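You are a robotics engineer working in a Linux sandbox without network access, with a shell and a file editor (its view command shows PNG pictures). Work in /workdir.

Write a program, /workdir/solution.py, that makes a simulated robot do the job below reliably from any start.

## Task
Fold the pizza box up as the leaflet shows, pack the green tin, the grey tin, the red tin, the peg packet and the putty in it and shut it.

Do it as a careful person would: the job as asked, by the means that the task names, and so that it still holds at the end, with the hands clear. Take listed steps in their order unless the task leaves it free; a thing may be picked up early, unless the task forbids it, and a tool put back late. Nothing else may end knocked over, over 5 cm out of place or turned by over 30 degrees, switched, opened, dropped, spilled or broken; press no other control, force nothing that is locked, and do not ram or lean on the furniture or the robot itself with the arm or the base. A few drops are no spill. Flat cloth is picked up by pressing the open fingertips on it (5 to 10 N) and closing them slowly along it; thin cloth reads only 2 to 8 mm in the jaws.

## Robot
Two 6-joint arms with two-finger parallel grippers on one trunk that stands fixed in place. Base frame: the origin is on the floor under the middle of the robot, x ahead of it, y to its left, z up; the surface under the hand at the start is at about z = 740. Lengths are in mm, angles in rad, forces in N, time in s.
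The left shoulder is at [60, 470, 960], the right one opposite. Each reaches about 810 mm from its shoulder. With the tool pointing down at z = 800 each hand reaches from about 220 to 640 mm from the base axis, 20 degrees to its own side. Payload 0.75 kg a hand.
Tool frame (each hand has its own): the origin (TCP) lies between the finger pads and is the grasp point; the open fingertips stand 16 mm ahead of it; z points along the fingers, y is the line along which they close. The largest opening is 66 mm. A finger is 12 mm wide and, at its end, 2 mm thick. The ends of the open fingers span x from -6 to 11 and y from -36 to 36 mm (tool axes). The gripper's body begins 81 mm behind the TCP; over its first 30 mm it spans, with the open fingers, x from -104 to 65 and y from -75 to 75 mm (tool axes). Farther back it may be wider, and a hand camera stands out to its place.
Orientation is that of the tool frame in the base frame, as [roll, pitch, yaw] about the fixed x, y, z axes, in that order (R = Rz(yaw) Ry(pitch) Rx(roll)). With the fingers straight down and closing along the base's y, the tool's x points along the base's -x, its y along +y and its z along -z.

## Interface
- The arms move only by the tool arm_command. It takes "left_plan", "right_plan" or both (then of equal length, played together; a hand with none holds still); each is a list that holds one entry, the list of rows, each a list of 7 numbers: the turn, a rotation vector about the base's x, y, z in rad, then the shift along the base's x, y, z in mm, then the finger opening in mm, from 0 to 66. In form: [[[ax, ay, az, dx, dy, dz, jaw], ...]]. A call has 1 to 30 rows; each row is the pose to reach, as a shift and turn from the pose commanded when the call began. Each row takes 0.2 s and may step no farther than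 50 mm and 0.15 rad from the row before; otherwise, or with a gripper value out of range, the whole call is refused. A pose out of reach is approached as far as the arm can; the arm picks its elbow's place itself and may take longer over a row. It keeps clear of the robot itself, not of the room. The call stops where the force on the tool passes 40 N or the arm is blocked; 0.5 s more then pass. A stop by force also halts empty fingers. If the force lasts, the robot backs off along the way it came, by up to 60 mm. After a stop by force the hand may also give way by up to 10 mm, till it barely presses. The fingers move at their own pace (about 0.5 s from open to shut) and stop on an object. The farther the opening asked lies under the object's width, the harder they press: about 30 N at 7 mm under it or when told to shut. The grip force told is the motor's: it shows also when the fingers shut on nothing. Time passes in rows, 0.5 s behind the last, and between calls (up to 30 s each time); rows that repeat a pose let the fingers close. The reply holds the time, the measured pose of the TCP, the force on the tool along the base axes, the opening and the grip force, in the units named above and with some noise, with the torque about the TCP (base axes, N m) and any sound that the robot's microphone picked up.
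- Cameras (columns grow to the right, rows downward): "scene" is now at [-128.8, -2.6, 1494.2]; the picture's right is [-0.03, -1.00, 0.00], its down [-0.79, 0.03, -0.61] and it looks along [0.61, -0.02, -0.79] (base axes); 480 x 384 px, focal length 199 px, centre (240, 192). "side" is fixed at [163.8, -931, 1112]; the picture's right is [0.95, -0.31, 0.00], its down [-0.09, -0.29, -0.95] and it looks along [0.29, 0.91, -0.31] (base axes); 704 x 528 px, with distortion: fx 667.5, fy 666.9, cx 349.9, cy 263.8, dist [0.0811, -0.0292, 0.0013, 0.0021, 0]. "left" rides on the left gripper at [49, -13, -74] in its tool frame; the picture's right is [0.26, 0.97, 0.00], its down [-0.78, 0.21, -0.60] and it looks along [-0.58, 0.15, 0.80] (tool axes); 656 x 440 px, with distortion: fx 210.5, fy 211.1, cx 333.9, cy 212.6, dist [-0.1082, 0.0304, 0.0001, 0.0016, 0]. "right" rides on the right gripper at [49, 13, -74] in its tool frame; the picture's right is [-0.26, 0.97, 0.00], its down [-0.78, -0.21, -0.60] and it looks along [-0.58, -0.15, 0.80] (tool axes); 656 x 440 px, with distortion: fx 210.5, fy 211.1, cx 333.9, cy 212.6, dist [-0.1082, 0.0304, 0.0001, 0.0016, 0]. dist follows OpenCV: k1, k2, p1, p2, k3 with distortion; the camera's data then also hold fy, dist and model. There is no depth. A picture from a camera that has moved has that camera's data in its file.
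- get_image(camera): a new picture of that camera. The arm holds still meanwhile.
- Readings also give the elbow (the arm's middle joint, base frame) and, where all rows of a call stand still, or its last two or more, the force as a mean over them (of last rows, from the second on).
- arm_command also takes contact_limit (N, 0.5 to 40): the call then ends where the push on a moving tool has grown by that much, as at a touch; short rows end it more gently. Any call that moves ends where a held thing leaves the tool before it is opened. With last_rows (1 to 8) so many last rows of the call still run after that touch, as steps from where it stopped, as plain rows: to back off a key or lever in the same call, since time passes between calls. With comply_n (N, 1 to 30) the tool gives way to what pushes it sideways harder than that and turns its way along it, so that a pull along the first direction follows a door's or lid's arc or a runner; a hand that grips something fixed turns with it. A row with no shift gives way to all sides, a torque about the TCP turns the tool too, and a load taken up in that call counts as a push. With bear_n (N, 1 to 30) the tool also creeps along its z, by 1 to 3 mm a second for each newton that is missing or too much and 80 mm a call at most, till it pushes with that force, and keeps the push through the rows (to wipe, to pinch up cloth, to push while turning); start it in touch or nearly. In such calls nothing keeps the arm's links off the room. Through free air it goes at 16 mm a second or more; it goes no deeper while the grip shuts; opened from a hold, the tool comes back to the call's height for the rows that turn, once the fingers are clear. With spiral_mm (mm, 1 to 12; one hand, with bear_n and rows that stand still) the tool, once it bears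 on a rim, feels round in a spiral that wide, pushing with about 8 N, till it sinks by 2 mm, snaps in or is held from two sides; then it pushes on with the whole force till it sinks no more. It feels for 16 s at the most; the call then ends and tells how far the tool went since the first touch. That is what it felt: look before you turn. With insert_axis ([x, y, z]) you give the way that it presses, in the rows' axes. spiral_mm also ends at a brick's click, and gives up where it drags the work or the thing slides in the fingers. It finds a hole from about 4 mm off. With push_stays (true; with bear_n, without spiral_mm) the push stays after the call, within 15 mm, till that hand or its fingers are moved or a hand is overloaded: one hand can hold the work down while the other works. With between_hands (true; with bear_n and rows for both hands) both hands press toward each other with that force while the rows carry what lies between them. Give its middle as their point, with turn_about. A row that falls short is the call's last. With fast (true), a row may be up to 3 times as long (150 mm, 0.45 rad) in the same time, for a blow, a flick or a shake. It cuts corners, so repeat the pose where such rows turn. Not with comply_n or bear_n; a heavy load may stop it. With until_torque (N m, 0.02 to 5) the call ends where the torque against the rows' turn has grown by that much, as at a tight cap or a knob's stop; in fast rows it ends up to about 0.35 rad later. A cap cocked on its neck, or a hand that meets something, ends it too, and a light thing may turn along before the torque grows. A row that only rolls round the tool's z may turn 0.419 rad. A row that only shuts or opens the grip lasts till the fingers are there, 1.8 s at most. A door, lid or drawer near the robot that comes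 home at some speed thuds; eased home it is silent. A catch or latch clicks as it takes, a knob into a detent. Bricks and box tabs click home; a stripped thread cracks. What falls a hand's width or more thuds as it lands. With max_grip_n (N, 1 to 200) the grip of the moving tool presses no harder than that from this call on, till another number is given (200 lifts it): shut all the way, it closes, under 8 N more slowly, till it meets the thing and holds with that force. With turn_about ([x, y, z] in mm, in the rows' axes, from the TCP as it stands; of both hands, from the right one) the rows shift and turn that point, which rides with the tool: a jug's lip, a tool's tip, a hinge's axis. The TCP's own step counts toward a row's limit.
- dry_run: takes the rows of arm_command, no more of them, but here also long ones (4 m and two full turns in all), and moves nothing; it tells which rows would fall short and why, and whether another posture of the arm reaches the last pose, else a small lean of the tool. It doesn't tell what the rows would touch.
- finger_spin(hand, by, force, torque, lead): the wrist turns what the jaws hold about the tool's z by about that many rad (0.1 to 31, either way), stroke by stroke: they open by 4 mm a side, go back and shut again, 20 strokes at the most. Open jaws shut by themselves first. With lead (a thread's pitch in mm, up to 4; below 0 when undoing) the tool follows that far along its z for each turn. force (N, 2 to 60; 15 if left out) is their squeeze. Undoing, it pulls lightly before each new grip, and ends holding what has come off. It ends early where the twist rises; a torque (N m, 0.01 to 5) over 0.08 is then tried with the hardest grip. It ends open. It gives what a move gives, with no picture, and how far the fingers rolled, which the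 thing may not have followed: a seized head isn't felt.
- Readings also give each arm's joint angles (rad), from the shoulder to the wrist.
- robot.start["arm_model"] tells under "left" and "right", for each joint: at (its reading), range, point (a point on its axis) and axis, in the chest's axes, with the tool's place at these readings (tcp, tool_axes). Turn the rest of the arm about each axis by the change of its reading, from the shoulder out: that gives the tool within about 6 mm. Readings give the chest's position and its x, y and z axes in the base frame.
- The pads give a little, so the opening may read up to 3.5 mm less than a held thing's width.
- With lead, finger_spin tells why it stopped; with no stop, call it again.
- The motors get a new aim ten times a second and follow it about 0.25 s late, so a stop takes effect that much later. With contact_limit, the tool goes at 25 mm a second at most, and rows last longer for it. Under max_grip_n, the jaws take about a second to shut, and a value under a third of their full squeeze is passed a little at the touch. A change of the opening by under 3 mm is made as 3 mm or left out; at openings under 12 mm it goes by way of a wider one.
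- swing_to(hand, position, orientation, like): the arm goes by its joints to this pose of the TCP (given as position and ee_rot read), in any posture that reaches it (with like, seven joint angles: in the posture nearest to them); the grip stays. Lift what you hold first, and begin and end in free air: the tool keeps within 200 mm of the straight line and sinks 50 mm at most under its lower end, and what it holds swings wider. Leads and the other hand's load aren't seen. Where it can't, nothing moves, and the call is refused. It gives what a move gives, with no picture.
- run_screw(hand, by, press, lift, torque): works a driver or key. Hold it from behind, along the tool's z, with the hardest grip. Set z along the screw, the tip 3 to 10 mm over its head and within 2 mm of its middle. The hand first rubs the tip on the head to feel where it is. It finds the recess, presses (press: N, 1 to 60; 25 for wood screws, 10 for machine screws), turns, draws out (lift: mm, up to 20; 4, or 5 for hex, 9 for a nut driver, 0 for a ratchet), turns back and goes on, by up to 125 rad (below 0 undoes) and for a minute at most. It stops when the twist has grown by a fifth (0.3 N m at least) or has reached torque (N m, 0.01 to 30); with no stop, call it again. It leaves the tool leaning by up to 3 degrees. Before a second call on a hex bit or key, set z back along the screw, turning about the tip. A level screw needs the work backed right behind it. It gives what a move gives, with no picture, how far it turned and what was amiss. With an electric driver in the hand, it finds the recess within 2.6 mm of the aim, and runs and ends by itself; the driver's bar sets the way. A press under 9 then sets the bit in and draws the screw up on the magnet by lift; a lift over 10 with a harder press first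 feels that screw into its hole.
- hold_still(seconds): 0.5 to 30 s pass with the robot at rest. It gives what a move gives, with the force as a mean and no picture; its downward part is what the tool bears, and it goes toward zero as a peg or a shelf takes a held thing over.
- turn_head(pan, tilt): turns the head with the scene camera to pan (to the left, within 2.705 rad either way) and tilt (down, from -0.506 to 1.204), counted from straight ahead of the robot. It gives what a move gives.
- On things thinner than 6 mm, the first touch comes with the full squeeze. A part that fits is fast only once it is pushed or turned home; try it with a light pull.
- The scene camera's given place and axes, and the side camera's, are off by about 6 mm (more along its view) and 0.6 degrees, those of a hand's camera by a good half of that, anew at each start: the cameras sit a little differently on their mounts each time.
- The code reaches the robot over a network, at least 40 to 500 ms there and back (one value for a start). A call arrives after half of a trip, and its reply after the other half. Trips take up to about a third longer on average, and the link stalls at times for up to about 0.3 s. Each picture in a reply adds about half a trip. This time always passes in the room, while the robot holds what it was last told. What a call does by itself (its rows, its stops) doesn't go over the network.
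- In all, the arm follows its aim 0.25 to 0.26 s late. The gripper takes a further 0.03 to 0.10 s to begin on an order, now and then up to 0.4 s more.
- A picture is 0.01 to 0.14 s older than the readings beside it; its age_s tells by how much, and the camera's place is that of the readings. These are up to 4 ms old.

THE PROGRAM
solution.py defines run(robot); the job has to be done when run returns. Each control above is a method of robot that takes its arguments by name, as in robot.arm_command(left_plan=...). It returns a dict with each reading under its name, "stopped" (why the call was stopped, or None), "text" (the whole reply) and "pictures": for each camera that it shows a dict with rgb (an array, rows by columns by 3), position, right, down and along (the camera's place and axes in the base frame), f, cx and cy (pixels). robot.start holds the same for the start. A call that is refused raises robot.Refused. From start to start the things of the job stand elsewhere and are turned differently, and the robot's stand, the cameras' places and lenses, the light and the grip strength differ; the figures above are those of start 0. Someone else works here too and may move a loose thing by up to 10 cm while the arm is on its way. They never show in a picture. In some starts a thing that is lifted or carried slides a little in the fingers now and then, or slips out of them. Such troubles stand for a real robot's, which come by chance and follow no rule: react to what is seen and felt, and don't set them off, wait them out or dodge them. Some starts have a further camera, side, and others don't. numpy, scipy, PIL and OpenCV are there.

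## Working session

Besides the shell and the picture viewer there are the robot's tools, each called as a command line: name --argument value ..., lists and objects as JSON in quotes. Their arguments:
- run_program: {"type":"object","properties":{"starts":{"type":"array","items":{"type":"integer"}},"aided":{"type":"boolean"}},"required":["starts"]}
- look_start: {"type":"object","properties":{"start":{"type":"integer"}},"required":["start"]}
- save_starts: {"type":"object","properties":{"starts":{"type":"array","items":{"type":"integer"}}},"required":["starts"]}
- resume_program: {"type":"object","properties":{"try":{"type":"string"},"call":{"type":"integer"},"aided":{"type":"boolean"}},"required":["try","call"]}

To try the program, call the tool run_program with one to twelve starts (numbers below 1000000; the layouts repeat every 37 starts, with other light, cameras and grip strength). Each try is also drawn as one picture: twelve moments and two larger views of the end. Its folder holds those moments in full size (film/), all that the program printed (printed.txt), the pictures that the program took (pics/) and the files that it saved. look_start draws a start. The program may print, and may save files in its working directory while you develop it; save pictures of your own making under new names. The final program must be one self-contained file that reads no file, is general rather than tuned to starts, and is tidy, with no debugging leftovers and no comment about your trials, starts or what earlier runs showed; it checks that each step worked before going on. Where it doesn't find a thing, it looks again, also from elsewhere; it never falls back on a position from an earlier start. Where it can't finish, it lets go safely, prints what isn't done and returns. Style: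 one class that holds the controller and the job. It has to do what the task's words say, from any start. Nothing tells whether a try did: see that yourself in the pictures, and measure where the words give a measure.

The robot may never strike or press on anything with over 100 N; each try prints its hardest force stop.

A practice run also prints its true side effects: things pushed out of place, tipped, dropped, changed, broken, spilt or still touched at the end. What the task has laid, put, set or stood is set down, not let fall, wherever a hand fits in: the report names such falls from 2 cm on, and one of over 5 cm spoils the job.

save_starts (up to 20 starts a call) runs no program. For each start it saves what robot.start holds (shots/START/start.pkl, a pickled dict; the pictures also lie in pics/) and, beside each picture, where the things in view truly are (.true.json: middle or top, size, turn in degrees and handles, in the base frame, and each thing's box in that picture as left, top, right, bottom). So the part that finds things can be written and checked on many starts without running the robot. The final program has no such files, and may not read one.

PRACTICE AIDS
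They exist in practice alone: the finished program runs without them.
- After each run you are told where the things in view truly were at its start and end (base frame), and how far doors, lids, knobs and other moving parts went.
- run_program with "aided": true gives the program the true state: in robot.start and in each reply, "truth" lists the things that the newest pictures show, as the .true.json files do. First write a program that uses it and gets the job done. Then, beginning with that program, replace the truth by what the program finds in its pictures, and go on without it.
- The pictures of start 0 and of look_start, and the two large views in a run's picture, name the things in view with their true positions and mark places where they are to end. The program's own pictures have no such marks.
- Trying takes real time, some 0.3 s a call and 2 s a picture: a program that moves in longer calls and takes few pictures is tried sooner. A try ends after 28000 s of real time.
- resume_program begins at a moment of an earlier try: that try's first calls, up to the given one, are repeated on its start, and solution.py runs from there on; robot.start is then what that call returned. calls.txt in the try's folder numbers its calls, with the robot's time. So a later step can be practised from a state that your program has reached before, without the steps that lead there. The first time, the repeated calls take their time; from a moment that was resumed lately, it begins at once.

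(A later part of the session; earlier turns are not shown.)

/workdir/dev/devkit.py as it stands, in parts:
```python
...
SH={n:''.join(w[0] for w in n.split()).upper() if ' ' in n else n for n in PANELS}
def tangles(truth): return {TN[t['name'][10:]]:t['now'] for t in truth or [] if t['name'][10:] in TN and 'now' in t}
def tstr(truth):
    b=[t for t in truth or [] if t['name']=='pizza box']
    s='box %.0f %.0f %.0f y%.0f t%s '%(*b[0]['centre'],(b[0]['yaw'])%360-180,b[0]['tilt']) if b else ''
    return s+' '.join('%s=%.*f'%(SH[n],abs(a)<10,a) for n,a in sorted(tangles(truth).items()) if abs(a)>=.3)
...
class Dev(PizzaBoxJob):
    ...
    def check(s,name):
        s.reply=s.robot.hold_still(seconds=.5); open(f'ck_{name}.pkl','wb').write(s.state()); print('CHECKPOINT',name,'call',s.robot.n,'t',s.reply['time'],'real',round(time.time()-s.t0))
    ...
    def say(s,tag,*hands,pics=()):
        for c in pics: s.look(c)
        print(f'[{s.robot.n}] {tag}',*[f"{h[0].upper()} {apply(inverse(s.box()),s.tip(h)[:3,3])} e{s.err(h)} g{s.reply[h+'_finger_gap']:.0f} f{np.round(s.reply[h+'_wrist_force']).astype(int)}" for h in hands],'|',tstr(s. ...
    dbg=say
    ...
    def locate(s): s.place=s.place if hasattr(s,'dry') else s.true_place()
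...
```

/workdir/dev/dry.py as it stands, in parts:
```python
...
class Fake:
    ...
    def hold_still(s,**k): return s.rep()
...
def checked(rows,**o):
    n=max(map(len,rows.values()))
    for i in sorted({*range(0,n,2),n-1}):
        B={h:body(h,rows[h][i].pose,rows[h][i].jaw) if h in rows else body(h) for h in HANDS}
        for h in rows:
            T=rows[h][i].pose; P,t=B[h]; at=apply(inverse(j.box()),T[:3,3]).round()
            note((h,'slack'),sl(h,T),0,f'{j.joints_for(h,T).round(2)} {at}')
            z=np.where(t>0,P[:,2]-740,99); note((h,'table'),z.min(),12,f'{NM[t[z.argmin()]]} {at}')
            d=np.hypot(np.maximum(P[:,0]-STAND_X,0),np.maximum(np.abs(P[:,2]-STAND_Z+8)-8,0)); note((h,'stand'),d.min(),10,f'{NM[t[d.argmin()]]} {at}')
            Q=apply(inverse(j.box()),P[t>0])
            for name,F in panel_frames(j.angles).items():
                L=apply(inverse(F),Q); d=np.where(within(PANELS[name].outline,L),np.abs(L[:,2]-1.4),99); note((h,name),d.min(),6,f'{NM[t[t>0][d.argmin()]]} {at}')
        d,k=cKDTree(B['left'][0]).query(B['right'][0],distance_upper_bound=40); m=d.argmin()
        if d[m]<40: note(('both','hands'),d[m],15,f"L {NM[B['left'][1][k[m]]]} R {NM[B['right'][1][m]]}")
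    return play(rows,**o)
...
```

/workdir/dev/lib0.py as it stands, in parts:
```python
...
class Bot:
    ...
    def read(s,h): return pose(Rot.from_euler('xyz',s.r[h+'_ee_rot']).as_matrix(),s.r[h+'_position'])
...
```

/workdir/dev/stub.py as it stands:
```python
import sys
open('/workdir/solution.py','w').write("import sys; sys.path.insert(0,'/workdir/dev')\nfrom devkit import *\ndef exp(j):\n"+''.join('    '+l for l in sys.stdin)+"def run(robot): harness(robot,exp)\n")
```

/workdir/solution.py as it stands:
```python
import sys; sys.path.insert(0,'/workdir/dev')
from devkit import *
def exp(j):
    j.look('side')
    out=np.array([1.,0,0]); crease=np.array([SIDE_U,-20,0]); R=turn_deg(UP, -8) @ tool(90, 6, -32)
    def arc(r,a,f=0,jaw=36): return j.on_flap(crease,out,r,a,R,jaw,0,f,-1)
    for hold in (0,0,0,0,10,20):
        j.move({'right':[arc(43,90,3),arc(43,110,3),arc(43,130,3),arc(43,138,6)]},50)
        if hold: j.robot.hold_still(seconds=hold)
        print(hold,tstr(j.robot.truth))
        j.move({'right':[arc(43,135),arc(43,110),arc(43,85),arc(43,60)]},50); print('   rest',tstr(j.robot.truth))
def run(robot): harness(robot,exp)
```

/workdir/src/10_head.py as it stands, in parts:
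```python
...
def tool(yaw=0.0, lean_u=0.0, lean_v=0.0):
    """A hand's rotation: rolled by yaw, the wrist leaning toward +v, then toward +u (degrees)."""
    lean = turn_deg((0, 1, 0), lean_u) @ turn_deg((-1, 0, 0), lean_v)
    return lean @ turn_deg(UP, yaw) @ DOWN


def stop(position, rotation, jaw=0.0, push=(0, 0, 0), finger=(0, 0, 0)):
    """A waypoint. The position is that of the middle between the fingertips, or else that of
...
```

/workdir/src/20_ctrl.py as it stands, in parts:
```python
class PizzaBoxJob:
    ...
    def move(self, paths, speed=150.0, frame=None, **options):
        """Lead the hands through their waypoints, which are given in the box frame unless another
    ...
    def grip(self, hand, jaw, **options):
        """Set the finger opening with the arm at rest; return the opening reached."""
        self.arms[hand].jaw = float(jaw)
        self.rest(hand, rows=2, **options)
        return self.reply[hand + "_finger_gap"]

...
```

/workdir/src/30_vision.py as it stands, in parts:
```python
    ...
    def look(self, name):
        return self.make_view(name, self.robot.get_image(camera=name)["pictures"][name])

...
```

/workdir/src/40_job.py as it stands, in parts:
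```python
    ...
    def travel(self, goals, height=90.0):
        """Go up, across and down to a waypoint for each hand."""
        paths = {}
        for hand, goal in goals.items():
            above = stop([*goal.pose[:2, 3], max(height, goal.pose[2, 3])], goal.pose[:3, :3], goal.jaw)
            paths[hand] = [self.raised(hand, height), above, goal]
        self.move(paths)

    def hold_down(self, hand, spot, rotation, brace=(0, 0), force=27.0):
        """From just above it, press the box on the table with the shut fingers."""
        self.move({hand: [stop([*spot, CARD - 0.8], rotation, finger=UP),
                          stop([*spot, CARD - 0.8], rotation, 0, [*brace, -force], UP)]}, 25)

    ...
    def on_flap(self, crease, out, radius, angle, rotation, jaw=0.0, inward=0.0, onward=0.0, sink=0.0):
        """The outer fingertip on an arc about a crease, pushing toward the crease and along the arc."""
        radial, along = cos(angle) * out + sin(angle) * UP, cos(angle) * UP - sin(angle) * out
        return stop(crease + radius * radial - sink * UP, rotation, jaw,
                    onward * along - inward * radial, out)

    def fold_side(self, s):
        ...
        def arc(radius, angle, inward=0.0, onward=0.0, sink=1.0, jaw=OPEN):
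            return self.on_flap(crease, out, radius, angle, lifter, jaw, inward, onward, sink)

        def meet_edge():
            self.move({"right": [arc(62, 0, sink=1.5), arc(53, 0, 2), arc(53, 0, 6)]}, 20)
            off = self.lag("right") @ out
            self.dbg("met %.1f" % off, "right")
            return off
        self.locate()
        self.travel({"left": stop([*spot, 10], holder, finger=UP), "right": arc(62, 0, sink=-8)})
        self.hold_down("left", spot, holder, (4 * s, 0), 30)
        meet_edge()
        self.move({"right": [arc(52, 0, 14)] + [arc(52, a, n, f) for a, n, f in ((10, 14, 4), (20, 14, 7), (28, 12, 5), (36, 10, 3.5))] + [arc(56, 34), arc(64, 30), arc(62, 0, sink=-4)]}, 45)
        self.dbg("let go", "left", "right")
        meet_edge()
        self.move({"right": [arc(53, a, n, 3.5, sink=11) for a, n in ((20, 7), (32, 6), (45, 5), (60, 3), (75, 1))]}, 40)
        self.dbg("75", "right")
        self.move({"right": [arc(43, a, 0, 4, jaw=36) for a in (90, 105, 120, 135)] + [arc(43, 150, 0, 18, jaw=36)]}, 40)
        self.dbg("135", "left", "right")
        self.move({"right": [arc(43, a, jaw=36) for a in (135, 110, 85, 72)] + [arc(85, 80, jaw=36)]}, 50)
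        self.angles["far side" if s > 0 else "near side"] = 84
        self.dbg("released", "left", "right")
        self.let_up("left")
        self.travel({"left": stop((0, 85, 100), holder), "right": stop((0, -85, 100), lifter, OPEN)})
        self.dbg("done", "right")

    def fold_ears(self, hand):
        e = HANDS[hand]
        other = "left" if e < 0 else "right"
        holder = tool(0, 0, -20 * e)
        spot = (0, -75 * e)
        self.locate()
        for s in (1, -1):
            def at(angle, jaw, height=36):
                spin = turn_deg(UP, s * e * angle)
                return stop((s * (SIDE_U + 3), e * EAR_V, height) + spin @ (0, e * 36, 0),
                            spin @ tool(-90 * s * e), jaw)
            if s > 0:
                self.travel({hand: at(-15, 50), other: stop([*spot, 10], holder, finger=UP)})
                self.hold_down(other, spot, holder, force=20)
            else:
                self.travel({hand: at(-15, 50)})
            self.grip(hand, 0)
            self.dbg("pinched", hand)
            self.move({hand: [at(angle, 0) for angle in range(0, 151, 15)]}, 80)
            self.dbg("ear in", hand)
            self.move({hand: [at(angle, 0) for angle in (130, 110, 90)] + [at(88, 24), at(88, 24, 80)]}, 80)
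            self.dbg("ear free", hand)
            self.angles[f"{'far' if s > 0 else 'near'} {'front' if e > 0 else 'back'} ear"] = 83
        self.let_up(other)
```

```bash
cd /workdir; python3 - <<'E'
s=open('src/40_job.py').read()
a=s.index('        def meet_edge():'); b=s.index('        self.angles["far side"')
s=s[:a]+'''        def meet_edge():
            path = [arc(62, 0, 0, -2), arc(53, 0, 3, -2.5), arc(53, 0, 7, -2.5)]
            self.move({"right": path}, 20)
            off = self.lag("right") @ out
            self.dbg("met %.1f" % off, "right")
            return off
        self.locate()
        self.travel({"left": stop([*spot, 10], holder, finger=UP), "right": arc(62, 0, sink=-8)})
        self.hold_down("left", spot, holder, (4 * s, 0), 28)
        for _ in range(3):
            meet_edge()
            self.move({"right": [arc(52, a, n, f) for a, n, f in (
                (0, 14, -1), (10, 14, 4), (20, 14, 7), (29, 12, 5), (38, 8, 3))]}, 45)
            self.dbg("lifted", "right")
            held = self.lag("right") @ out > -9
            self.move({"right": [arc(56, 36), arc(64, 30), arc(62, 0, sink=-4)]}, 60)
            if held:
                break
        meet_edge()
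        self.move({"right": [arc(53, a, n, 3, sink=9) for a, n in ((20, 7), (32, 6), (45, 5), (60, 3), (75, 1))]}, 40)
        self.dbg("75", "right")
        self.move({"right": [arc(43, a, 0, f, jaw=36) for a, f in ((90, 3), (110, 3), (130, 3), (139, 7))]}, 40)
        self.robot.hold_still(seconds=15)
        self.dbg("135", "left", "right")
        self.move({"right": [arc(43, a, jaw=36) for a in (135, 110, 85, 72)] + [arc(85, 80, jaw=36)]}, 50)
'''+s[b:]
s=s.replace('''        self.dbg("released", "left", "right")\n''','')
open('src/40_job.py','w').write(s)
E
sed -i "s/d\[m\],15,/d[m],10,/" dev/dry.py
echo /workdir/runs/028_start2/ck_placed.pkl > dev/resume.txt
python3 dev/stub.py <<'E'
j.look('side')
j.fold_side(1); j.fold_side(-1); j.look('side'); j.check('sides')
j.fold_ears('left'); j.look('side'); j.check('fears')
E
python3 dev/dry.py
```

```text
dry ok, calls 64 robot time 91
```

resume_program --try "028_start2" --call 28 --aided true

```text
start 2: the program ran to its end; ended at 193 s after 47 calls; force stops 0; side effects: none; picture: runs/030_start2/film.png
truly, at the start (base frame, mm): pizza box middle [361.0, -26.0, 741.0], turned -178.0 degrees; green tin middle [562.0, 15.0, 752.0], turned 104.0 degrees; pizza box inside top [361.0, -28.0, 743.0], turned -178.0 degrees; grey tin middle [579.0, 99.0, 752.0], turned 154.0 degrees; red tin middle [635.0, 72.0, 752.0], turned 96.0 degrees; peg packet middle [601.0, -87.0, 749.0], turned 168.0 degrees; putty middle [592.0, -183.0, 750.0], turned 64.0 degrees; pizza box inner wall middle [354.0, 156.0, 741.0], turned to -0.0 degrees (shut 90.0, open 0.0); pizza box wall top middle [355.0, 127.0, 741.0], turned to -0.0 degrees (shut 90.0, open 0.0); pizza box front wall middle [356.0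, 97.0, 741.0], turned to -0.0 degrees (shut 90.0, open 0.0); pizza box right front ear middle [238.0, 92.0, 741.0], turned to -0.0 degrees (shut 90.0, open 0.0); pizza box back wall middle [366.0, -149.0, 741.0], turned to -0.0 degrees (shut 90.0, open 0.0); pizza box right back ear middle [248.0, -153.0, 741.0], turned to 0.0 degrees (shut 90.0, open 0.0); pizza box left front ear middle [474.0, 101.0, 741.0], turned to -0.0 degrees (shut 90.0, open 0.0); pizza box right side middle [243.0, -31.0, 741.0], turned to 0.0 degrees (shut 90.0, open 0.0); pizza box lid middle [371.0, -267.0, 741.0], turned to 0.0 degrees (shut 90.0, open 0.0)
truly, at the end (base frame, mm): pizza box middle [389.0, -15.0, 741.0], turned -179.0 degrees; green tin middle [562.0, 15.0, 752.0], turned 104.0 degrees; pizza box inside top [389.0, -16.0, 743.0], turned -179.0 degrees; grey tin middle [579.0, 99.0, 752.0], turned 154.0 degrees; red tin middle [635.0, 72.0, 752.0], turned 96.0 degrees; peg packet middle [601.0, -87.0, 749.0], turned 168.0 degrees; putty middle [592.0, -183.0, 750.0], turned 64.0 degrees; pizza box back wall middle [391.0, -138.0, 741.0], turned to 0.0 degrees (shut 90.0, open 0.0); pizza box right front ear middle [322.0, 84.0, 770.0], turned to 76.7 degrees (shut 90.0, open 0.0); pizza box left back ear middle [486.0, -136.0, 768.0], turned to -1.0 degrees (shut 90.0, open 0.0); pizza box right back ear middle [294.0, -139.0, 768.0], turned to -6.4 degrees (shut 90.0, open 0.0); pizza box front wall middle [387.0, 109.0, 742.0], turned to 0.0 degrees (shut 90.0, open 0.0); pizza box left side middle [483.0, -13.0, 768.0], turned to 84.5 degrees (shut 90.0, open 0.0); pizza box right side middle [295.0, -16.0, 768.0], turned to 85.1 degrees (shut 90.0, open 0.0);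 pizza box wall top middle [387.0, 138.0, 742.0], turned to -0.0 degrees (shut 90.0, open 0.0); pizza box left front ear middle [453.0, 86.0, 771.0], turned to 76.8 degrees (shut 90.0, open 0.0)
truly, parts that move: pizza box inner wall turns from 90 (shut) to 0 (open) degrees: -0 at the start, -0 to -0 on the way, -0 at the end; pizza box wall top turns from 90 (shut) to 0 (open) degrees: -0 at the start, -0 to -0 on the way, -0 at the end; pizza box front wall turns from 90 (shut) to 0 (open) degrees: -0 at the start, -0 to -0 on the way, 0 at the end; pizza box right front ear turns from 90 (shut) to 0 (open) degrees: -0 at the start, -17.9 to 148.8 on the way, 76.7 at the end; pizza box back wall turns from 90 (shut) to 0 (open) degrees: -0 at the start, -0 to 0.3 on the way, 0 at the end; pizza box right back ear turns from 90 (shut) to 0 (open) degrees: 0 at the start, -17.8 to 0.1 on the way, -6.4 at the end; pizza box left front ear turns from 90 (shut) to 0 (open) degrees: -0 at the start, -14.5 to 149.1 on the way, 76.8 at the end; pizza box right side turns from 90 (shut) to 0 (open) degrees: 0 at the start, 0 to 142.6 on the way, 85.1 at the end
```

```bash
cd /workdir; ./o
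```

```text
== /workdir/runs/030_start2
[32] met 1.6 R [114.5 -12.5   6.1] e[ 1.6 -1.5  0.9] g66 f[ 6 -3  7] | box 389 -14 741 y2 t0 
[33] lifted R [78.4 -1.8 28.9] e[-22.5   9.3  -8.3] g66 f[ 7  7 -3] | box 386 -15 741 y0 t0 FS=7.5
[35] met -0.1 R [112.8 -11.9   5.8] e[-0.1 -0.8  0.6] g66 f[8 0 6] | box 386 -15 741 y0 t0 FS=7.5
[36] lifted R [ 97.7 -11.2  33.2] e[-3.2 -0.2 -4. ] g66 f[16  8 -3] | box 386 -15 741 y0 t0 FS=39
[38] met 2.3 R [115.2 -12.1   5.8] e[ 2.3 -1.1  0.6] g66 f[10  2  6] | box 386 -15 741 y0 t0 FS=16
[39] 75 R [69.4 -9.7 44.2] e[-4.2  1.4 -4.2] g66 f[12  8 -6] | box 386 -15 741 y0 t0 FS=76
[41] 135 L [-24.4  23.4   5.7] e[1.  0.1 1.3] g0 f[-2 -6 28] R [ 43.1 -12.2  33. ] e[0.9 0.9 1.1] g36 f[ 8  3 11] | box 386 -15 741 y0 t0 FBE=-14 FFE=-14 FS=142
[44] done R [  1.2 -84.8 101.9] e[1.2 0.2 1.9] g66 f[ 7  5 -3] | box 386 -15 741 y0 t0 FBE=-1.1 FFE=-1.1 FS=84
[47] met -0.5 R [-112.4  -10.1    7.5] e[0.5 0.9 2.3] g66 f[-8 -4  1] | box 387 -16 741 y0 t0 FFE=-1.1 FS=84
[48] lifted R [-78.2 -19.1  38. ] e[22.7 -8.1  0.8] g66 f[ 0 -1 -4] | box 387 -16 741 y1 t0 FFE=-1.1 FS=84 NS=4.3
[50] met -1.9 R [-111.   -11.3    8.3] e[ 1.9 -0.3  3.1] g66 f[-8 -2  0] | box 387 -16 741 y1 t0 FFE=-1.1 FS=84 NS=4.5
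[51] lifted R [-103.7  -11.    31.8] e[-2.8  0.  -5.4] g66 f[-6  2 -7] | box 388 -16 741 y1 t0 FFE=-1.1 FS=84 NS=31
[53] met -3.6 R [-109.4  -12.5    7.5] e[ 3.6 -1.5  2.3] g66 f[-8 -3 -1] | box 388 -16 741 y1 t0 FFE=-1.1 FS=84 NS=11
[54] 75 R [-80.2 -10.3  44.2] e[-6.6  0.7 -4.2] g66 f[-9 -6  2] | box 388 -16 741 y1 t0 FFE=-1.1 FS=84 NS=66
[56] 135 L [26.9 24.1  5.4] e[1.5 0.8 1. ] g0 f[ 4  1 32] R [-43.4  -9.8  32.2] e[-1.2  3.3  0.3] g37 f[-11  -5  10] | box 388 -16 741 y1 t0 FFE=-1.1 FS=84 NBE=-18 NFE=-18 NS=143
[59] done R [  1.4 -87.2 100.5] e[ 1.4 -2.2  0.5] g66 f[-5 -4  2] | box 388 -16 741 y1 t0 FBE=-1.1 FFE=-1.1 NBE=-6.4 NFE=-6.5 NS=85
CHECKPOINT sides call 61 t 150.5 real 90
[64] pinched L [102.8 129.3  34.7] e[-1.   1.3 -1.3] g2 f[-2  0  4] | box 388 -16 741 y1 t0 FBE=-1.1 FFE=-14 FS=89 NBE=-6.4 NS=85
[66] ear in L [72.9 58.2 34.8] e[-3.6 -3.8 -1.2] g2 f[-8  8  0] | box 388 -16 741 y1 t0 FBE=-1.1 FFE=149 FS=90 NBE=-6.4 NS=85
[67] ear free L [58.4 94.8 79.1] e[-0.1  0.4 -0.9] g24 f[ 0 -1 -4] | box 388 -16 741 y1 t0 FBE=-1.0 FFE=77 FS=84 NBE=-6.4 NS=85
[69] pinched L [-101.8  128.3   35.7] e[ 2.   0.3 -0.3] g2 f[1 0 6] | box 388 -16 741 y1 t0 FBE=-1.0 FS=84 NBE=-6.4 NFE=-16 NS=86
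[71] ear in L [-73.3  64.8  36.4] e[3.2 2.7 0.4] g2 f[-2  6  1] | box 388 -15 741 y1 t0 back=0.3 FBE=-1.0 FFE=77 FS=84 NBE=-6.4 NFE=149 NS=89
[72] ear free L [-57.8  95.6  81. ] e[0.8 1.2 1. ] g24 f[ 0  0 -4] | box 388 -15 741 y1 t0 back=0.3 FBE=-1.0 FFE=77 FS=84 NBE=-6.4 NFE=77 NS=85
CHECKPOINT fears call 75 t 192.9 real 131
real 131
```

```bash
cd /workdir; cat >> src/40_job.py <<'E'
    def fold_front(self):
        out = np.array([0.0, 1.0, 0.0])
        foot, top = np.array([5.0, WALL_V, 0]), np.array([5.0, EAR_V, WALL_H + CARD / 2])
        holder, spot = tool(0, -5, -38), (-25, -40)

        def arc(radius, angle, inward=0.0, onward=0.0, sink=0.0, lean=35):
            return self.on_flap(foot, out, radius, angle, tool(0, 0, lean), 40, inward, onward, sink)

        def over(angle, lean, jaw, onward, radius=45):
            return self.on_flap(top, out, radius, 90 + angle, tool(0, 0, lean), jaw, 0, onward)
        self.locate()
        self.travel({"right": stop([*spot, 10], holder, finger=UP), "left": arc(120, 0, sink=-9)})
        self.hold_down("right", spot, holder, (0, 2), 26)
        self.move({"left": [arc(119, 0, 0, -1), arc(110, 0, 3, -1), arc(110, 0, 6, -1)]}, 20)
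        self.dbg("met", "left")
        self.move({"left": [arc(109, 7, 8, 1.2), arc(109, 14, 8, 2)]}, 45)
        self.dbg("flick", "left")
        self.move({"left": [arc(116, 13), arc(122, 10), arc(119, 0, sink=-4)]}, 60)
        self.dbg("free", "left")
        self.move({"left": [arc(119, 0, 0, -1), arc(110, 0, 2, -1), arc(104, 0, 5, -1)]}, 20)
        self.dbg("under", "left")
        self.move({"left": [arc(102, a, n, f, 7, lean) for a, n, f, lean in (
            (15, 4, 2, 35), (30, 3, 3.5, 32), (45, 2, 2.5, 28))]}, 50)
        self.dbg("45", "left")
        self.move({"left": [arc(99, a, 0, 2, 0, lean) for a, lean in ((60, 24), (75, 20), (90, 16))]}, 50)
        self.dbg("90", "left")
        for a, f in ((20, 5), (40, 7), (60, 5), (80, 4)):
            self.move({"left": [over(a, 15, 40 if a < 70 else 0, f)]}, 40)
            self.dbg("over %d" % a, "left")
        self.dbg("", pics=["side"])

        def pliers(v, w, jaw, lean, down):
            return stop((5, v, w), tool(0, 0, lean), jaw, (0, 0, -down), -out)
        self.move({"left": [pliers(48, 57, 0, -7, 4), pliers(48, 57, OPEN, -7, 4)]}, 40)
        self.dbg("open", "left")
        for v, w, jaw in ((50, 42, 56), (58, 26, 42), (70, 16, 29), (88, 13, 0)):
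            self.move({"left": [pliers(v + 5 * (jaw == 0), w, jaw, -6 * (jaw > 0), 3 * (jaw > 0))]}, 30)
            self.dbg("pliers %d" % jaw, "left")
        print(self.reply["text"])
        self.move({"left": [stop((5, EAR_V, w), tool(), 30) for w in (13, 80)]}, 60)
        self.dbg("free", "left", pics=["side"])
        self.angles.update(front=90, top=90, inner=90)

E
echo /workdir/runs/030_start2/ck_fears.pkl > dev/resume.txt
python3 dev/stub.py <<'E'
j.look('left')
j.fold_front(); j.check('front')
E
python3 dev/dry.py
```

```text
dry ok, calls 93 robot time 31
```

resume_program --try "030_start2" --call 75 --aided true

```text
start 2: the program ran to its end; ended at 233 s after 22 calls; force stops 0; side effects: pz box is still touched; picture: runs/031_start2/film.png
truly, at the start (base frame, mm): pizza box middle [361.0, -26.0, 741.0], turned -178.0 degrees; green tin middle [562.0, 15.0, 752.0], turned 104.0 degrees; pizza box inside top [361.0, -28.0, 743.0], turned -178.0 degrees; grey tin middle [579.0, 99.0, 752.0], turned 154.0 degrees; red tin middle [635.0, 72.0, 752.0], turned 96.0 degrees; peg packet middle [601.0, -87.0, 749.0], turned 168.0 degrees; putty middle [592.0, -183.0, 750.0], turned 64.0 degrees; pizza box inner wall middle [354.0, 156.0, 741.0], turned to -0.0 degrees (shut 90.0, open 0.0); pizza box wall top middle [355.0, 127.0, 741.0], turned to -0.0 degrees (shut 90.0, open 0.0); pizza box front wall middle [356.0, 97.0, 741.0], turned to -0.0 degrees (shut 90.0, open 0.0); pizza box right front ear middle [238.0, 92.0, 741.0], turned to -0.0 degrees (shut 90.0, open 0.0); pizza box back wall middle [366.0, -149.0, 741.0], turned to -0.0 degrees (shut 90.0, open 0.0); pizza box right back ear middle [248.0, -153.0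, 741.0], turned to 0.0 degrees (shut 90.0, open 0.0); pizza box left front ear middle [474.0, 101.0, 741.0], turned to -0.0 degrees (shut 90.0, open 0.0); pizza box right side middle [243.0, -31.0, 741.0], turned to 0.0 degrees (shut 90.0, open 0.0); pizza box lid middle [371.0, -267.0, 741.0], turned to 0.0 degrees (shut 90.0, open 0.0)
truly, at the end (base frame, mm): pizza box middle [390.0, -14.0, 741.0], turned -179.0 degrees; green tin middle [562.0, 15.0, 752.0], turned 104.0 degrees; pizza box inside top [390.0, -16.0, 743.0], turned -179.0 degrees; grey tin middle [579.0, 99.0, 752.0], turned 154.0 degrees; red tin middle [635.0, 72.0, 752.0], turned 96.0 degrees; peg packet middle [601.0, -87.0, 749.0], turned 168.0 degrees; putty middle [592.0, -183.0, 750.0], turned 64.0 degrees; pizza box back wall middle [391.0, -137.0, 741.0], turned to 0.1 degrees (shut 90.0, open 0.0); pizza box left front ear middle [454.0, 87.0, 771.0], turned to 76.7 degrees (shut 90.0, open 0.0); pizza box right side middle [296.0, -15.0, 768.0], turned to 85.1 degrees (shut 90.0, open 0.0); pizza box right front ear middle [323.0, 85.0, 770.0], turned to 76.7 degrees (shut 90.0, open 0.0); pizza box front wall middle [388.0, 109.0, 742.0], turned to 0.5 degrees (shut 90.0, open 0.0); pizza box right back ear middle [294.0, -138.0, 768.0], turned to -6.4 degrees (shut 90.0, open 0.0); pizza box wall top middle [388.0, 139.0, 742.0], turned to 1.0 degrees (shut 90.0, open 0.0); pizza box left side middle [484.0, -13.0, 768.0], turned to 84.4 degrees (shut 90.0, open 0.0); pizza box inner wall middle [387.0, 168.0, 743.0], turned to 1.1 degrees (shut 90.0, open 0.0)
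truly, parts that move: pizza box inner wall turns from 90 (shut) to 0 (open) degrees: -0 at the start, -0 to 7.7 on the way, 1.1 at the end; pizza box wall top turns from 90 (shut) to 0 (open) degrees: -0 at the start, -0.1 to 8.1 on the way, 1 at the end; pizza box front wall turns from 90 (shut) to 0 (open) degrees: -0 at the start, -0 to 5.3 on the way, 0.5 at the end; pizza box right front ear turns from 90 (shut) to 0 (open) degrees: -0 at the start, -17.9 to 148.8 on the way, 76.7 at the end; pizza box back wall turns from 90 (shut) to 0 (open) degrees: -0 at the start, -0 to 0.3 on the way, 0.1 at the end; pizza box right back ear turns from 90 (shut) to 0 (open) degrees: 0 at the start, -17.8 to 0.1 on the way, -6.4 at the end; pizza box left front ear turns from 90 (shut) to 0 (open) degrees: -0 at the start, -14.5 to 149.1 on the way, 76.7 at the end; pizza box right side turns from 90 (shut) to 0 (open) degrees: 0 at the start, 0 to 142.6 on the way, 85.1 at the end
```

```bash
cd /workdir; ./o
```

```text
== /workdir/runs/031_start2
[79] met L [  5.8 190.9  13.2] e[0.8 0.7 1.7] g41 f[ 0  7 -3] | box 390 -14 741 y1 t0 FFE=77 FS=84 NBE=-6.4 NFE=77 NS=85
[80] flick L [  6.4 186.1  39. ] e[1.4 0.1 1.2] g41 f[-1 10 -3] | box 390 -14 741 y1 t0 FFE=77 FS=84 front=5.3 inner=7.7 NBE=-6.4 NFE=77 NS=85 top=8.1
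[81] free L [  4.3 200.   15.2] e[-0.7  0.8 -0.3] g40 f[-4  3  3] | box 390 -14 741 y1 t0 FFE=77 FS=84 NBE=-6.4 NFE=77 NS=85
[82] under L [  8.  190.6  12.5] e[3.  6.4 1. ] g41 f[-10  16  12] | box 390 -14 741 y1 t0 FFE=77 FS=84 NBE=-6.4 NFE=77 NS=85
[83] 45 L [  2.3 145.1  76.8] e[-2.7 -6.   2.3] g40 f[ 0  0 -4] | box 390 -14 741 y1 t0 FFE=77 FS=84 front=0.6 inner=1.1 NBE=-6.4 NFE=77 NS=85 top=1.0
[84] 90 L [  2.5  74.5 105.3] e[-2.5 -2.9  0.8] g40 f[-5  6  0] | box 390 -14 741 y1 t0 FBE=-1.0 FFE=77 FS=84 front=0.6 NBE=-6.4 NFE=77 NS=85 top=1.0
[85] over 20 L [ -1.5  50.1 101.5] e[-6.5 -8.4 -0.4] g40 f[-6  6  0] | box 390 -14 741 y1 t0 FBE=-1.0 FFE=77 FS=84 front=0.6 NBE=-6.4 NFE=77 NS=85 top=1.0
[86] over 40 L [-3.9 36.5 90.8] e[-8.9 -8.4 -3.2] g40 f[-6  6  0] | box 390 -14 741 y1 t0 FBE=-1.0 FFE=77 FS=84 front=0.6 NBE=-6.4 NFE=77 NS=85 top=1.0
[87] over 60 L [ 1.6 31.  76.5] e[-3.4 -3.9 -5.5] g40 f[-5  5  3] | box 390 -14 741 y1 t0 FBE=-1.0 FFE=77 FS=84 front=0.5 NBE=-6.4 NFE=77 NS=85 top=1.0
[88] over 80 L [ 2.5 50.1 57.6] e[-2.5  1.2 -4.7] g0 f[ 7 -9 -2] | box 390 -14 741 y1 t0 FBE=-1.0 FFE=77 FS=84 front=0.5 NBE=-6.4 NFE=77 NS=85 top=1.0
[89]  | box 390 -14 741 y1 t0 FBE=-1.0 FFE=77 FS=84 front=0.5 NBE=-6.4 NFE=77 NS=85 top=1.0
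[90] open L [ 3.9 81.8 56.3] e[-1.1  1.1 -4.7] g66 f[  8 -10  -2] | box 390 -14 741 y1 t0 FFE=77 FS=84 front=0.5 inner=1.1 NBE=-6.4 NFE=77 NS=85 top=1.0
[91] pliers 56 L [ 3.2 79.5 38.6] e[-1.8  1.6 -6.4] g55 f[ 1 -2  1] | box 390 -14 741 y1 t0 FFE=77 FS=84 front=0.5 inner=1.1 NBE=-6.4 NFE=77 NS=85 top=1.0
[92] pliers 42 L [ 3.7 79.6 24.8] e[-1.3  0.7 -3.4] g42 f[-1  0  2] | box 390 -14 741 y1 t0 FFE=77 FS=84 front=0.5 inner=1.1 NBE=-6.4 NFE=77 NS=85 top=1.0
[93] pliers 29 L [ 3.6 84.5 13.6] e[-1.4  0.  -4. ] g29 f[ 0 -1  2] | box 390 -14 741 y1 t0 FFE=77 FS=84 front=0.5 inner=1.1 NBE=-6.4 NFE=77 NS=85 top=1.0
[94] pliers 0 L [ 5.  92.4 14. ] e[ 0.  -0.6  1. ] g0 f[ 5 -7 -4] | box 390 -14 741 y1 t0 FFE=77 FS=84 front=0.5 inner=1.1 NBE=-6.4 NFE=77 NS=85 top=1.0
time: 228.7
left_position: [398.7, 88.0, 770.6]
left_ee_rot: [3.116, -0.054, -3.035]
left_wrist_force: [4.9, -6.7, -4.1]
left_wrist_torque: [0.11, 0.0, 0.02]
left_finger_gap: 0.0
left_grasp_force: 22.4
left_joint angles: [0.834, 0.827, 0.0, 1.265, 0.033, 1.103, 0.923]
left_elbow: [235.0, 277.0, 1119.1]
right_position: [382.9, -70.7, 761.6]
right_ee_rot: [2.445, 0.019, 3.026]
right_wrist_force: [-0.1, -2.2, 28.1]
right_wrist_torque: [0.17, 0.16, -0.02]
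right_finger_gap: 0.0
right_grasp_force: 25.6
right_joint angles: [0.728, 0.672, 0.0, 1.843, 1.443, 0.433, -0.468]
right_elbow: [234.2, -315.1, 1158.0]
left joints allow a turn about the tool's z of: [3.84, -2.094]
chest position: [-0.2, 0.1, 959.9]
chest axes: [[1.0, 0.0, 0.0003], [0.0, 1.0, 0.0], [-0.0003, 0.0, 1.0]]
head pan, tilt: [0.052, 0.887]
[96] free L [ 4.6 93.  81.8] e[-0.4 -0.2  1.8] g30 f[ 0  0 -2] | box 390 -14 741 y1 t0 FFE=77 FS=84 front=0.5 inner=1.1 NBE=-6.4 NFE=77 NS=85 top=1.0
CHECKPOINT front call 97 t 232.9 real 61
real 61
```

```bash
cd /workdir; python3 - <<'E'
s=open('src/40_job.py').read()
a=s.index('        self.travel({"right": stop([*spot, 10], holder, finger=UP), "left": arc(120'); b=s.index('        self.dbg("45", "left")')
s=s[:a]+'''        self.travel({"right": stop([*spot, 10], holder, finger=UP), "left": arc(120, 0, sink=-9, lean=8)})
        self.hold_down("right", spot, holder, (0, 2), 26)
        meet = [arc(119, 0, 0, -1, 0.5, 8), arc(110, 0, 3, -1.5, 0.5, 8), arc(110, 0, 6, -1.5, 0.5, 8)]
        self.move({"left": meet}, 20)
        self.dbg("met", "left")
        self.move({"left": [arc(109, 7, 8, 1.2, 0, 8), arc(108, 16, 8, 2, 0, 8), arc(116, 15, lean=8), arc(122, 10, lean=8), arc(119, 0, sink=-4, lean=8)]}, 50)
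        self.move({"left": meet}, 20)
        self.dbg("under", "left")
        self.move({"left": [arc(109, 3, 5, 0.5, 0, 25), arc(108, 9, 5, 1, 0, 40), arc(100, 9, 3, 1, 0, 40)]}, 30)
        self.dbg("in", "left")
        self.move({"left": [arc(100, a, n, f, 3, lean) for a, n, f, lean in (
            (20, 2, 2.5, 38), (33, 1, 3.5, 33), (45, 0, 2.5, 28))]}, 50)
'''+s[b:]
open('src/40_job.py','w').write(s)
d=open('dev/devkit.py').read()
d=d.replace("'|',tstr(s.robot.truth))","'|',*s.changed())")
d=d.replace("    dbg=say\n","""    dbg=say
    def changed(s):
        old=s.__dict__.setdefault('_old',{}); T=s.robot.truth; new={SH[n]:'%.*f'%(int(.5<abs(a)<5),a+.001) for n,a in tangles(T).items()}; new.update(box=tstr([t for t in T or [] if t['name']=='pizza box'])[4:-1])
        out=[f'{k}={v}' for k,v in sorted(new.items()) if v and old.get(k,'0').lstrip('-')!=v.lstrip('-')]; old.update(new); return out
""")
open('dev/devkit.py','w').write(d)
E
sed -i "s/j.look('left')/j.look('scene')/" solution.py; python3 dev/dry.py
```

```text
dry ok, calls 93 robot time 33
```

resume_program --try "030_start2" --call 75 --aided true

```text
start 2: the program ran to its end; ended at 235 s after 22 calls; force stops 0; side effects: pz box is still touched; picture: runs/032_start2/film.png
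truly, at the start (base frame, mm): pizza box middle [361.0, -26.0, 741.0], turned -178.0 degrees; green tin middle [562.0, 15.0, 752.0], turned 104.0 degrees; pizza box inside top [361.0, -28.0, 743.0], turned -178.0 degrees; grey tin middle [579.0, 99.0, 752.0], turned 154.0 degrees; red tin middle [635.0, 72.0, 752.0], turned 96.0 degrees; peg packet middle [601.0, -87.0, 749.0], turned 168.0 degrees; putty middle [592.0, -183.0, 750.0], turned 64.0 degrees; pizza box inner wall middle [354.0, 156.0, 741.0], turned to -0.0 degrees (shut 90.0, open 0.0); pizza box wall top middle [355.0, 127.0, 741.0], turned to -0.0 degrees (shut 90.0, open 0.0); pizza box front wall middle [356.0, 97.0, 741.0], turned to -0.0 degrees (shut 90.0, open 0.0); pizza box right front ear middle [238.0, 92.0, 741.0], turned to -0.0 degrees (shut 90.0, open 0.0); pizza box back wall middle [366.0, -149.0, 741.0], turned to -0.0 degrees (shut 90.0, open 0.0); pizza box right back ear middle [248.0, -153.0, 741.0], turned to 0.0 degrees (shut 90.0, open 0.0); pizza box left front ear middle [474.0, 101.0, 741.0], turned to -0.0 degrees (shut 90.0, open 0.0); pizza box right side middle [243.0, -31.0, 741.0], turned to 0.0 degrees (shut 90.0, open 0.0); pizza box lid middle [371.0, -267.0, 741.0], turned to 0.0 degrees (shut 90.0, open 0.0)
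truly, at the end (base frame, mm): pizza box middle [390.0, -15.0, 741.0], turned -180.0 degrees; green tin middle [562.0, 15.0, 752.0], turned 104.0 degrees; pizza box inside top [390.0, -17.0, 743.0], turned -180.0 degrees; grey tin middle [579.0, 99.0, 752.0], turned 154.0 degrees; red tin middle [635.0, 72.0, 752.0], turned 96.0 degrees; peg packet middle [601.0, -87.0, 749.0], turned 168.0 degrees; putty middle [592.0, -183.0, 750.0], turned 64.0 degrees; pizza box inner wall middle [389.0, 138.0, 804.0], turned to -0.7 degrees (shut 90.0, open 0.0); pizza box wall top middle [389.0, 125.0, 777.0], turned to 27.0 degrees (shut 90.0, open 0.0); pizza box back wall middle [391.0, -139.0, 741.0], turned to 0.2 degrees (shut 90.0, open 0.0); pizza box front wall middle [389.0, 102.0, 758.0], turned to 37.7 degrees (shut 90.0, open 0.0); pizza box left front ear middle [457.0, 85.0, 772.0], turned to 76.8 degrees (shut 90.0, open 0.0); pizza box right side middle [295.0, -16.0, 768.0], turned to 82.0 degrees (shut 90.0, open 0.0); pizza box right front ear middle [323.0, 84.0, 772.0], turned to 76.7 degrees (shut 90.0, open 0.0); pizza box right back ear middle [292.0, -138.0, 767.0], turned to -6.4 degrees (shut 90.0, open 0.0); pizza box left side middle [485.0, -15.0, 768.0], turned to 81.8 degrees (shut 90.0, open 0.0)
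truly, parts that move: pizza box inner wall turns from 90 (shut) to 0 (open) degrees: -0 at the start, -0.7 to 14.9 on the way, -0.7 at the end; pizza box wall top turns from 90 (shut) to 0 (open) degrees: -0 at the start, -0 to 59.5 on the way, 27 at the end; pizza box front wall turns from 90 (shut) to 0 (open) degrees: -0 at the start, -0 to 83.4 on the way, 37.7 at the end; pizza box right front ear turns from 90 (shut) to 0 (open) degrees: -0 at the start, -0 to 91.6 on the way, 76.7 at the end; pizza box back wall turns from 90 (shut) to 0 (open) degrees: -0 at the start, -0 to 0.2 on the way, 0.2 at the end; pizza box right back ear turns from 90 (shut) to 0 (open) degrees: 0 at the start, -6.4 to 0 on the way, -6.4 at the end; pizza box left front ear turns from 90 (shut) to 0 (open) degrees: -0 at the start, -0 to 92.1 on the way, 76.8 at the end; pizza box right side turns from 90 (shut) to 0 (open) degrees: 0 at the start, 0 to 85.1 on the way, 82 at the end
```

```bash
cd /workdir; ./o | grep -v '^left\|^right\|^chest\|^head'
```

```text
== /workdir/runs/032_start2
[79] met L [  4.3 186.4   3.5] e[-0.7 -0.4  1.2] g41 f[-4  9 -2] | FFE=77 FS=85 NBE=-6 NFE=77 NS=85 box=389 -15 741 y1 t0
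[81] under L [  3.  186.7   3.4] e[-2.  -0.1  1.1] g41 f[-5  9 -2] | FS=84 front=1
[82] in L [  5.9 189.7  24.2] e[ 0.9  9.7 -4.3] g42 f[-8 13  4] | box=390 -15 741 y0 t0 front=3.0 inner=2.8 top=3.2
[83] 45 L [  6.6 151.7  78.8] e[1.6 2.  1.7] g40 f[-1  2 -3] | box=390 -16 741 y0 t0 front=17 inner=14 top=37
[84] 90 L [  5.7  76.9 106.6] e[ 0.7 -0.5  2.1] g40 f[-5  7  2] | FFE=83 FS=80 NFE=83 NS=80 front=62 inner=12 top=43
[85] over 20 L [  5.1  53.9 104.4] e[ 0.1 -4.6  2.5] g40 f[-4  7  2] | FFE=86 FS=79 NFE=86 front=76 inner=11 top=42
[86] over 40 L [ 4.7 39.3 95. ] e[-0.3 -5.7  1. ] g40 f[-4  6  4] | FFE=87 NFE=88 front=81 inner=12 top=51
[87] over 60 L [ 4.5 29.6 83.8] e[-0.5 -5.3  1.7] g40 f[-4  5  5] | FFE=92 FS=81 NFE=92 NS=81 front=83 inner=15 top=60
[88] over 80 L [ 3.3 47.7 62.9] e[-1.7 -1.2  0.7] g0 f[ 5 -6 -1] | FFE=78 FS=82 NFE=78 NS=82 front=43 inner=-0.7 top=27
[89]  |
[90] open L [ 3.4 81.9 55.9] e[-1.6  1.1 -5.1] g66 f[ 7 -9 -2] |
[91] pliers 56 L [ 3.  80.  39.3] e[-2.   2.2 -5.7] g55 f[ 2 -2  1] |
[92] pliers 42 L [ 2.5 81.3 20.4] e[-2.5  2.4 -7.8] g42 f[-4  4  2] |
[93] pliers 29 L [ 3.5 85.4 13. ] e[-1.5  1.  -4.5] g30 f[ 0 -2  2] |
[94] pliers 0 L [ 5.3 92.3 12.6] e[ 0.3 -0.7 -0.4] g0 f[ 6 -8 -4] | box=390 -15 741 y0 t0
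time: 230.9
[96] free L [ 4.2 92.3 80.3] e[-0.8 -0.9  0.3] g30 f[ 0  0 -3] | FFE=77 NFE=77 front=38
CHECKPOINT front call 97 t 235.0 real 62
real 62
```

```bash
cd /workdir; python3 - <<'E'
s=open('src/40_job.py').read()
a=s.index('        self.move({"left": [arc(109, 3, 5, 0.5, 0, 25)'); b=s.index('        self.move({"left": [stop((5, EAR_V, w)')
s=s[:a]+'''        self.move({"left": [arc(109, 3, 5, 0.5, 0, 25), arc(108, 9, 5, 1, 0, 35)] + [arc(r, a, n, f, 1, lean) for r, a, n, f, lean in (
            (107, 20, 5, 2.5, 35), (106, 33, 4, 3.5, 33), (106, 45, 3, 2.5, 30), (106, 60, 2, 2, 28), (104, 75, 1, 2, 26), (103, 88, 0, 2, 26))]}, 50)
        self.dbg("90", "left")
        self.move({"left": [arc(100, a, lean=35) for a in (70, 50, 32)]}, 60)
        self.dbg("rest", "left")

        def held(wall, inner, jaw=0.0):
            along = [cos(angle) * out + sin(angle) * UP for angle in (wall, inner)]
            return stop(foot + CARD / 2 * UP + WALL_H * along[0] + 35 * along[1], tool(0, 0, 90 - inner), jaw)
        self.move({"left": [held(42, 48, 40)]}, 60)
        self.grip("left", 0)
        self.dbg("pinched", "left")
        self.move({"left": [held(45, inner) for inner in (65, 85, 102)]}, 60)
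        self.dbg("creased", "left")
        self.move({"left": [held(wall, 102) for wall in (60, 75, 89)]}, 50)
        self.dbg("up", "left")
        for a, f in ((15, 1), (35, 3), (60, 5), (85, 5)):
            self.move({"left": [over(a, a / 5, 30, f, 33)]}, 40)
            self.dbg("over %d" % a, "left")
        self.dbg("", pics=["side"])

        def pliers(v, w, jaw, lean, down):
            return stop((5, v, w), tool(0, 0, lean), jaw, (0, 0, -down), -out)
        self.move({"left": [over(85, 17, 0, 5, 33), pliers(58, 57, 0, -7, 5), pliers(58, 57, 56, -7, 5)]}, 40)
        self.dbg("open", "left")
        for v, w, jaw in ((58, 45, 46), (62, 32, 38), (72, 20, 27), (88, 15, 0)):
            self.move({"left": [pliers(v + 5 * (jaw == 0), w, jaw, -6 * (jaw > 0), 5)]}, 30)
            self.dbg("pliers %d" % jaw, "left")
        print(self.reply["text"])
'''+s[b:]
s=s.replace('''            self.dbg("ear in", hand)
''','''            self.robot.hold_still(seconds=8)
''').replace('''            self.dbg("pinched", hand)\n''','')
open('src/40_job.py','w').write(s)
E
echo /workdir/runs/030_start2/ck_sides.pkl > dev/resume.txt
python3 dev/stub.py <<'E'
j.look('scene')
j.fold_ears('left'); j.check('fears')
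j.fold_front(); j.check('front')
E
python3 dev/dry.py
```

```text
dry ok, calls 96 robot time 75
```

resume_program --try "030_start2" --call 61 --aided true

```text
start 2: the program ran to its end; ended at 259 s after 40 calls; force stops 0; side effects: pz box is still touched; picture: runs/033_start2/film.png
truly, at the start (base frame, mm): pizza box middle [361.0, -26.0, 741.0], turned -178.0 degrees; green tin middle [562.0, 15.0, 752.0], turned 104.0 degrees; pizza box inside top [361.0, -28.0, 743.0], turned -178.0 degrees; grey tin middle [579.0, 99.0, 752.0], turned 154.0 degrees; red tin middle [635.0, 72.0, 752.0], turned 96.0 degrees; peg packet middle [601.0, -87.0, 749.0], turned 168.0 degrees; putty middle [592.0, -183.0, 750.0], turned 64.0 degrees; pizza box inner wall middle [354.0, 156.0, 741.0], turned to -0.0 degrees (shut 90.0, open 0.0); pizza box wall top middle [355.0, 127.0, 741.0], turned to -0.0 degrees (shut 90.0, open 0.0); pizza box front wall middle [356.0, 97.0, 741.0], turned to -0.0 degrees (shut 90.0, open 0.0); pizza box right front ear middle [238.0, 92.0, 741.0], turned to -0.0 degrees (shut 90.0, open 0.0); pizza box back wall middle [366.0, -149.0, 741.0], turned to -0.0 degrees (shut 90.0, open 0.0); pizza box right back ear middle [248.0, -153.0, 741.0], turned to 0.0 degrees (shut 90.0, open 0.0); pizza box left front ear middle [474.0, 101.0, 741.0], turned to -0.0 degrees (shut 90.0, open 0.0); pizza box right side middle [243.0, -31.0, 741.0], turned to 0.0 degrees (shut 90.0, open 0.0); pizza box lid middle [371.0, -267.0, 741.0], turned to 0.0 degrees (shut 90.0, open 0.0)
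truly, at the end (base frame, mm): pizza box middle [390.0, -14.0, 741.0], turned -179.0 degrees; green tin middle [562.0, 15.0, 752.0], turned 104.0 degrees; pizza box inside top [390.0, -16.0, 743.0], turned -179.0 degrees; grey tin middle [579.0, 99.0, 752.0], turned 154.0 degrees; red tin middle [635.0, 72.0, 752.0], turned 96.0 degrees; peg packet middle [601.0, -87.0, 749.0], turned 168.0 degrees; putty middle [592.0, -183.0, 750.0], turned 64.0 degrees; pizza box back wall middle [391.0, -138.0, 741.0], turned to 0.2 degrees (shut 90.0, open 0.0); pizza box left front ear middle [454.0, 80.0, 771.0], turned to 88.8 degrees (shut 90.0, open 0.0); pizza box right side middle [296.0, -16.0, 768.0], turned to 85.1 degrees (shut 90.0, open 0.0); pizza box inner wall middle [388.0, 153.0, 785.0], turned to -0.9 degrees (shut 90.0, open 0.0); pizza box front wall middle [389.0, 107.0, 750.0], turned to 19.5 degrees (shut 90.0, open 0.0); pizza box wall top middle [388.0, 134.0, 762.0], turned to 31.8 degrees (shut 90.0, open 0.0); pizza box right front ear middle [324.0, 79.0, 770.0], turned to 88.5 degrees (shut 90.0, open 0.0); pizza box right back ear middle [294.0, -138.0, 768.0], turned to -6.3 degrees (shut 90.0, open 0.0); pizza box left side middle [484.0, -13.0, 768.0], turned to 84.4 degrees (shut 90.0, open 0.0)
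truly, parts that move: pizza box inner wall turns from 90 (shut) to 0 (open) degrees: -0 at the start, -1 to 14 on the way, -0.9 at the end; pizza box wall top turns from 90 (shut) to 0 (open) degrees: -0 at the start, -0 to 56.8 on the way, 31.8 at the end; pizza box front wall turns from 90 (shut) to 0 (open) degrees: -0 at the start, -0 to 66.7 on the way, 19.5 at the end; pizza box right front ear turns from 90 (shut) to 0 (open) degrees: -0 at the start, -17.9 to 149.2 on the way, 88.5 at the end; pizza box back wall turns from 90 (shut) to 0 (open) degrees: -0 at the start, -0 to 0.3 on the way, 0.2 at the end; pizza box right back ear turns from 90 (shut) to 0 (open) degrees: 0 at the start, -17.8 to 0.1 on the way, -6.3 at the end; pizza box left front ear turns from 90 (shut) to 0 (open) degrees: -0 at the start, -14.5 to 149.7 on the way, 88.8 at the end; pizza box right side turns from 90 (shut) to 0 (open) degrees: 0 at the start, 0 to 142.6 on the way, 85.1 at the end
```

```bash
cd /workdir; ./o | grep -v '^left\|^right\|^chest\|^head'
```

```text
== /workdir/runs/033_start2
[69] ear free L [59.  94.8 79.7] e[ 0.5  0.4 -0.3] g24 f[ 1 -1 -4] | FBE=-1.0 FFE=89 FS=85 NBE=-6 NS=85 box=388 -15 741 y1 t0
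[75] ear free L [-58.5  94.8  80.9] e[0.  0.4 0.9] g24 f[ 0 -1 -3] | NFE=89
CHECKPOINT fears call 77 t 211.0 real 88
[80] met L [  4.4 186.    4.1] e[-0.6 -0.7  1.8] g41 f[-4  8 -2] | box=390 -14 741 y1 t0
[82] under L [  2.5 186.    3.2] e[-2.5 -0.8  0.9] g41 f[-3  8 -4] | FS=84
[83] 90 L [  3.5  80.2 113.9] e[-1.5 -2.   3.2] g40 f[-5  6  3] | box=390 -15 741 y1 t0 front=67 inner=13 top=31
[84] rest L [  4.8 170.4  64.2] e[-0.2  5.3 -0.2] g41 f[-2  5  7] | front=11 inner=10 top=28
[86] pinched L [  5.1 163.2  63.3] e[0.1 3.8 0.5] g0 f[-2  4  5] | front=7 inner=14 top=57
[87] creased L [  3.7 126.7  72.5] e[-1.3 -0.1 -0.6] g0 f[-4  7  0] | front=20 inner=-1.0 top=32
[88] up L [ 4.7 91.1 88.6] e[-0.3  0.9  0. ] g0 f[-6  9  1] |
[89] over 15 L [ 3.9 67.6 87.9] e[-1.1 -2.1  0.9] g30 f[ 7 -8 -1] |
[90] over 35 L [ 2.1 55.5 85.5] e[-2.9 -3.9  2.2] g30 f[ 7 -9 -2] |
[91] over 60 L [ 0.4 47.  72.3] e[-4.6 -2.9 -1.7] g30 f[ 6 -6 -2] |
[92] over 85 L [ 2.1 49.6 55.6] e[-2.9  3.6 -6. ] g30 f[ 6 -7 -3] |
[93]  |
[94] open L [ 3.3 88.  54.2] e[-1.7  2.3 -6.2] g56 f[ 7 -8 -2] |
[95] pliers 46 L [ 0.5 86.5 36.2] e[ -4.5   5.7 -11.2] g46 f[-4  5  1] |
[96] pliers 38 L [ 1.  85.2 23.8] e[ -4.    4.3 -10.2] g38 f[-3  5  2] |
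[97] pliers 27 L [ 4.2 87.3 14.4] e[-0.8  1.9 -7. ] g27 f[ 1 -2  1] |
[98] pliers 0 L [ 3.2 95.3  9.9] e[-1.8  2.3 -5.1] g0 f[ 6 -7 -3] | inner=-0.9
time: 254.8
[100] free L [ 4.4 92.7 81.2] e[-0.6 -0.5  1.2] g30 f[ 0  0 -3] | box=390 -14 741 y1 t0
CHECKPOINT front call 101 t 258.9 real 161
real 161
```

```bash
cd /workdir; python3 - <<'E'
s=open('src/40_job.py').read()
s=s.replace("[arc(100, a, lean=35) for a in (70, 50, 32)]}, 60","[arc(r, a, lean=35) for r, a in ((107, 70), (110, 50), (112, 32), (125, 28))]}, 70")
s=s.replace("def held(wall, inner, jaw=0.0):","def held(wall, inner, jaw=0.0, reach=35):").replace("+ 35 * along[1]","+ reach * along[1]")
s=s.replace("[held(42, 48, 40)]","[held(35, 44, 50, 72), held(35, 44, 50)]")
open('src/40_job.py','w').write(s)
E
echo /workdir/runs/033_start2/ck_fears.pkl > dev/resume.txt
python3 dev/stub.py <<'E'
j.look('scene')
j.fold_front(); j.check('front')
E
python3 dev/dry.py
```

```text
dry ok, calls 98 robot time 40
```

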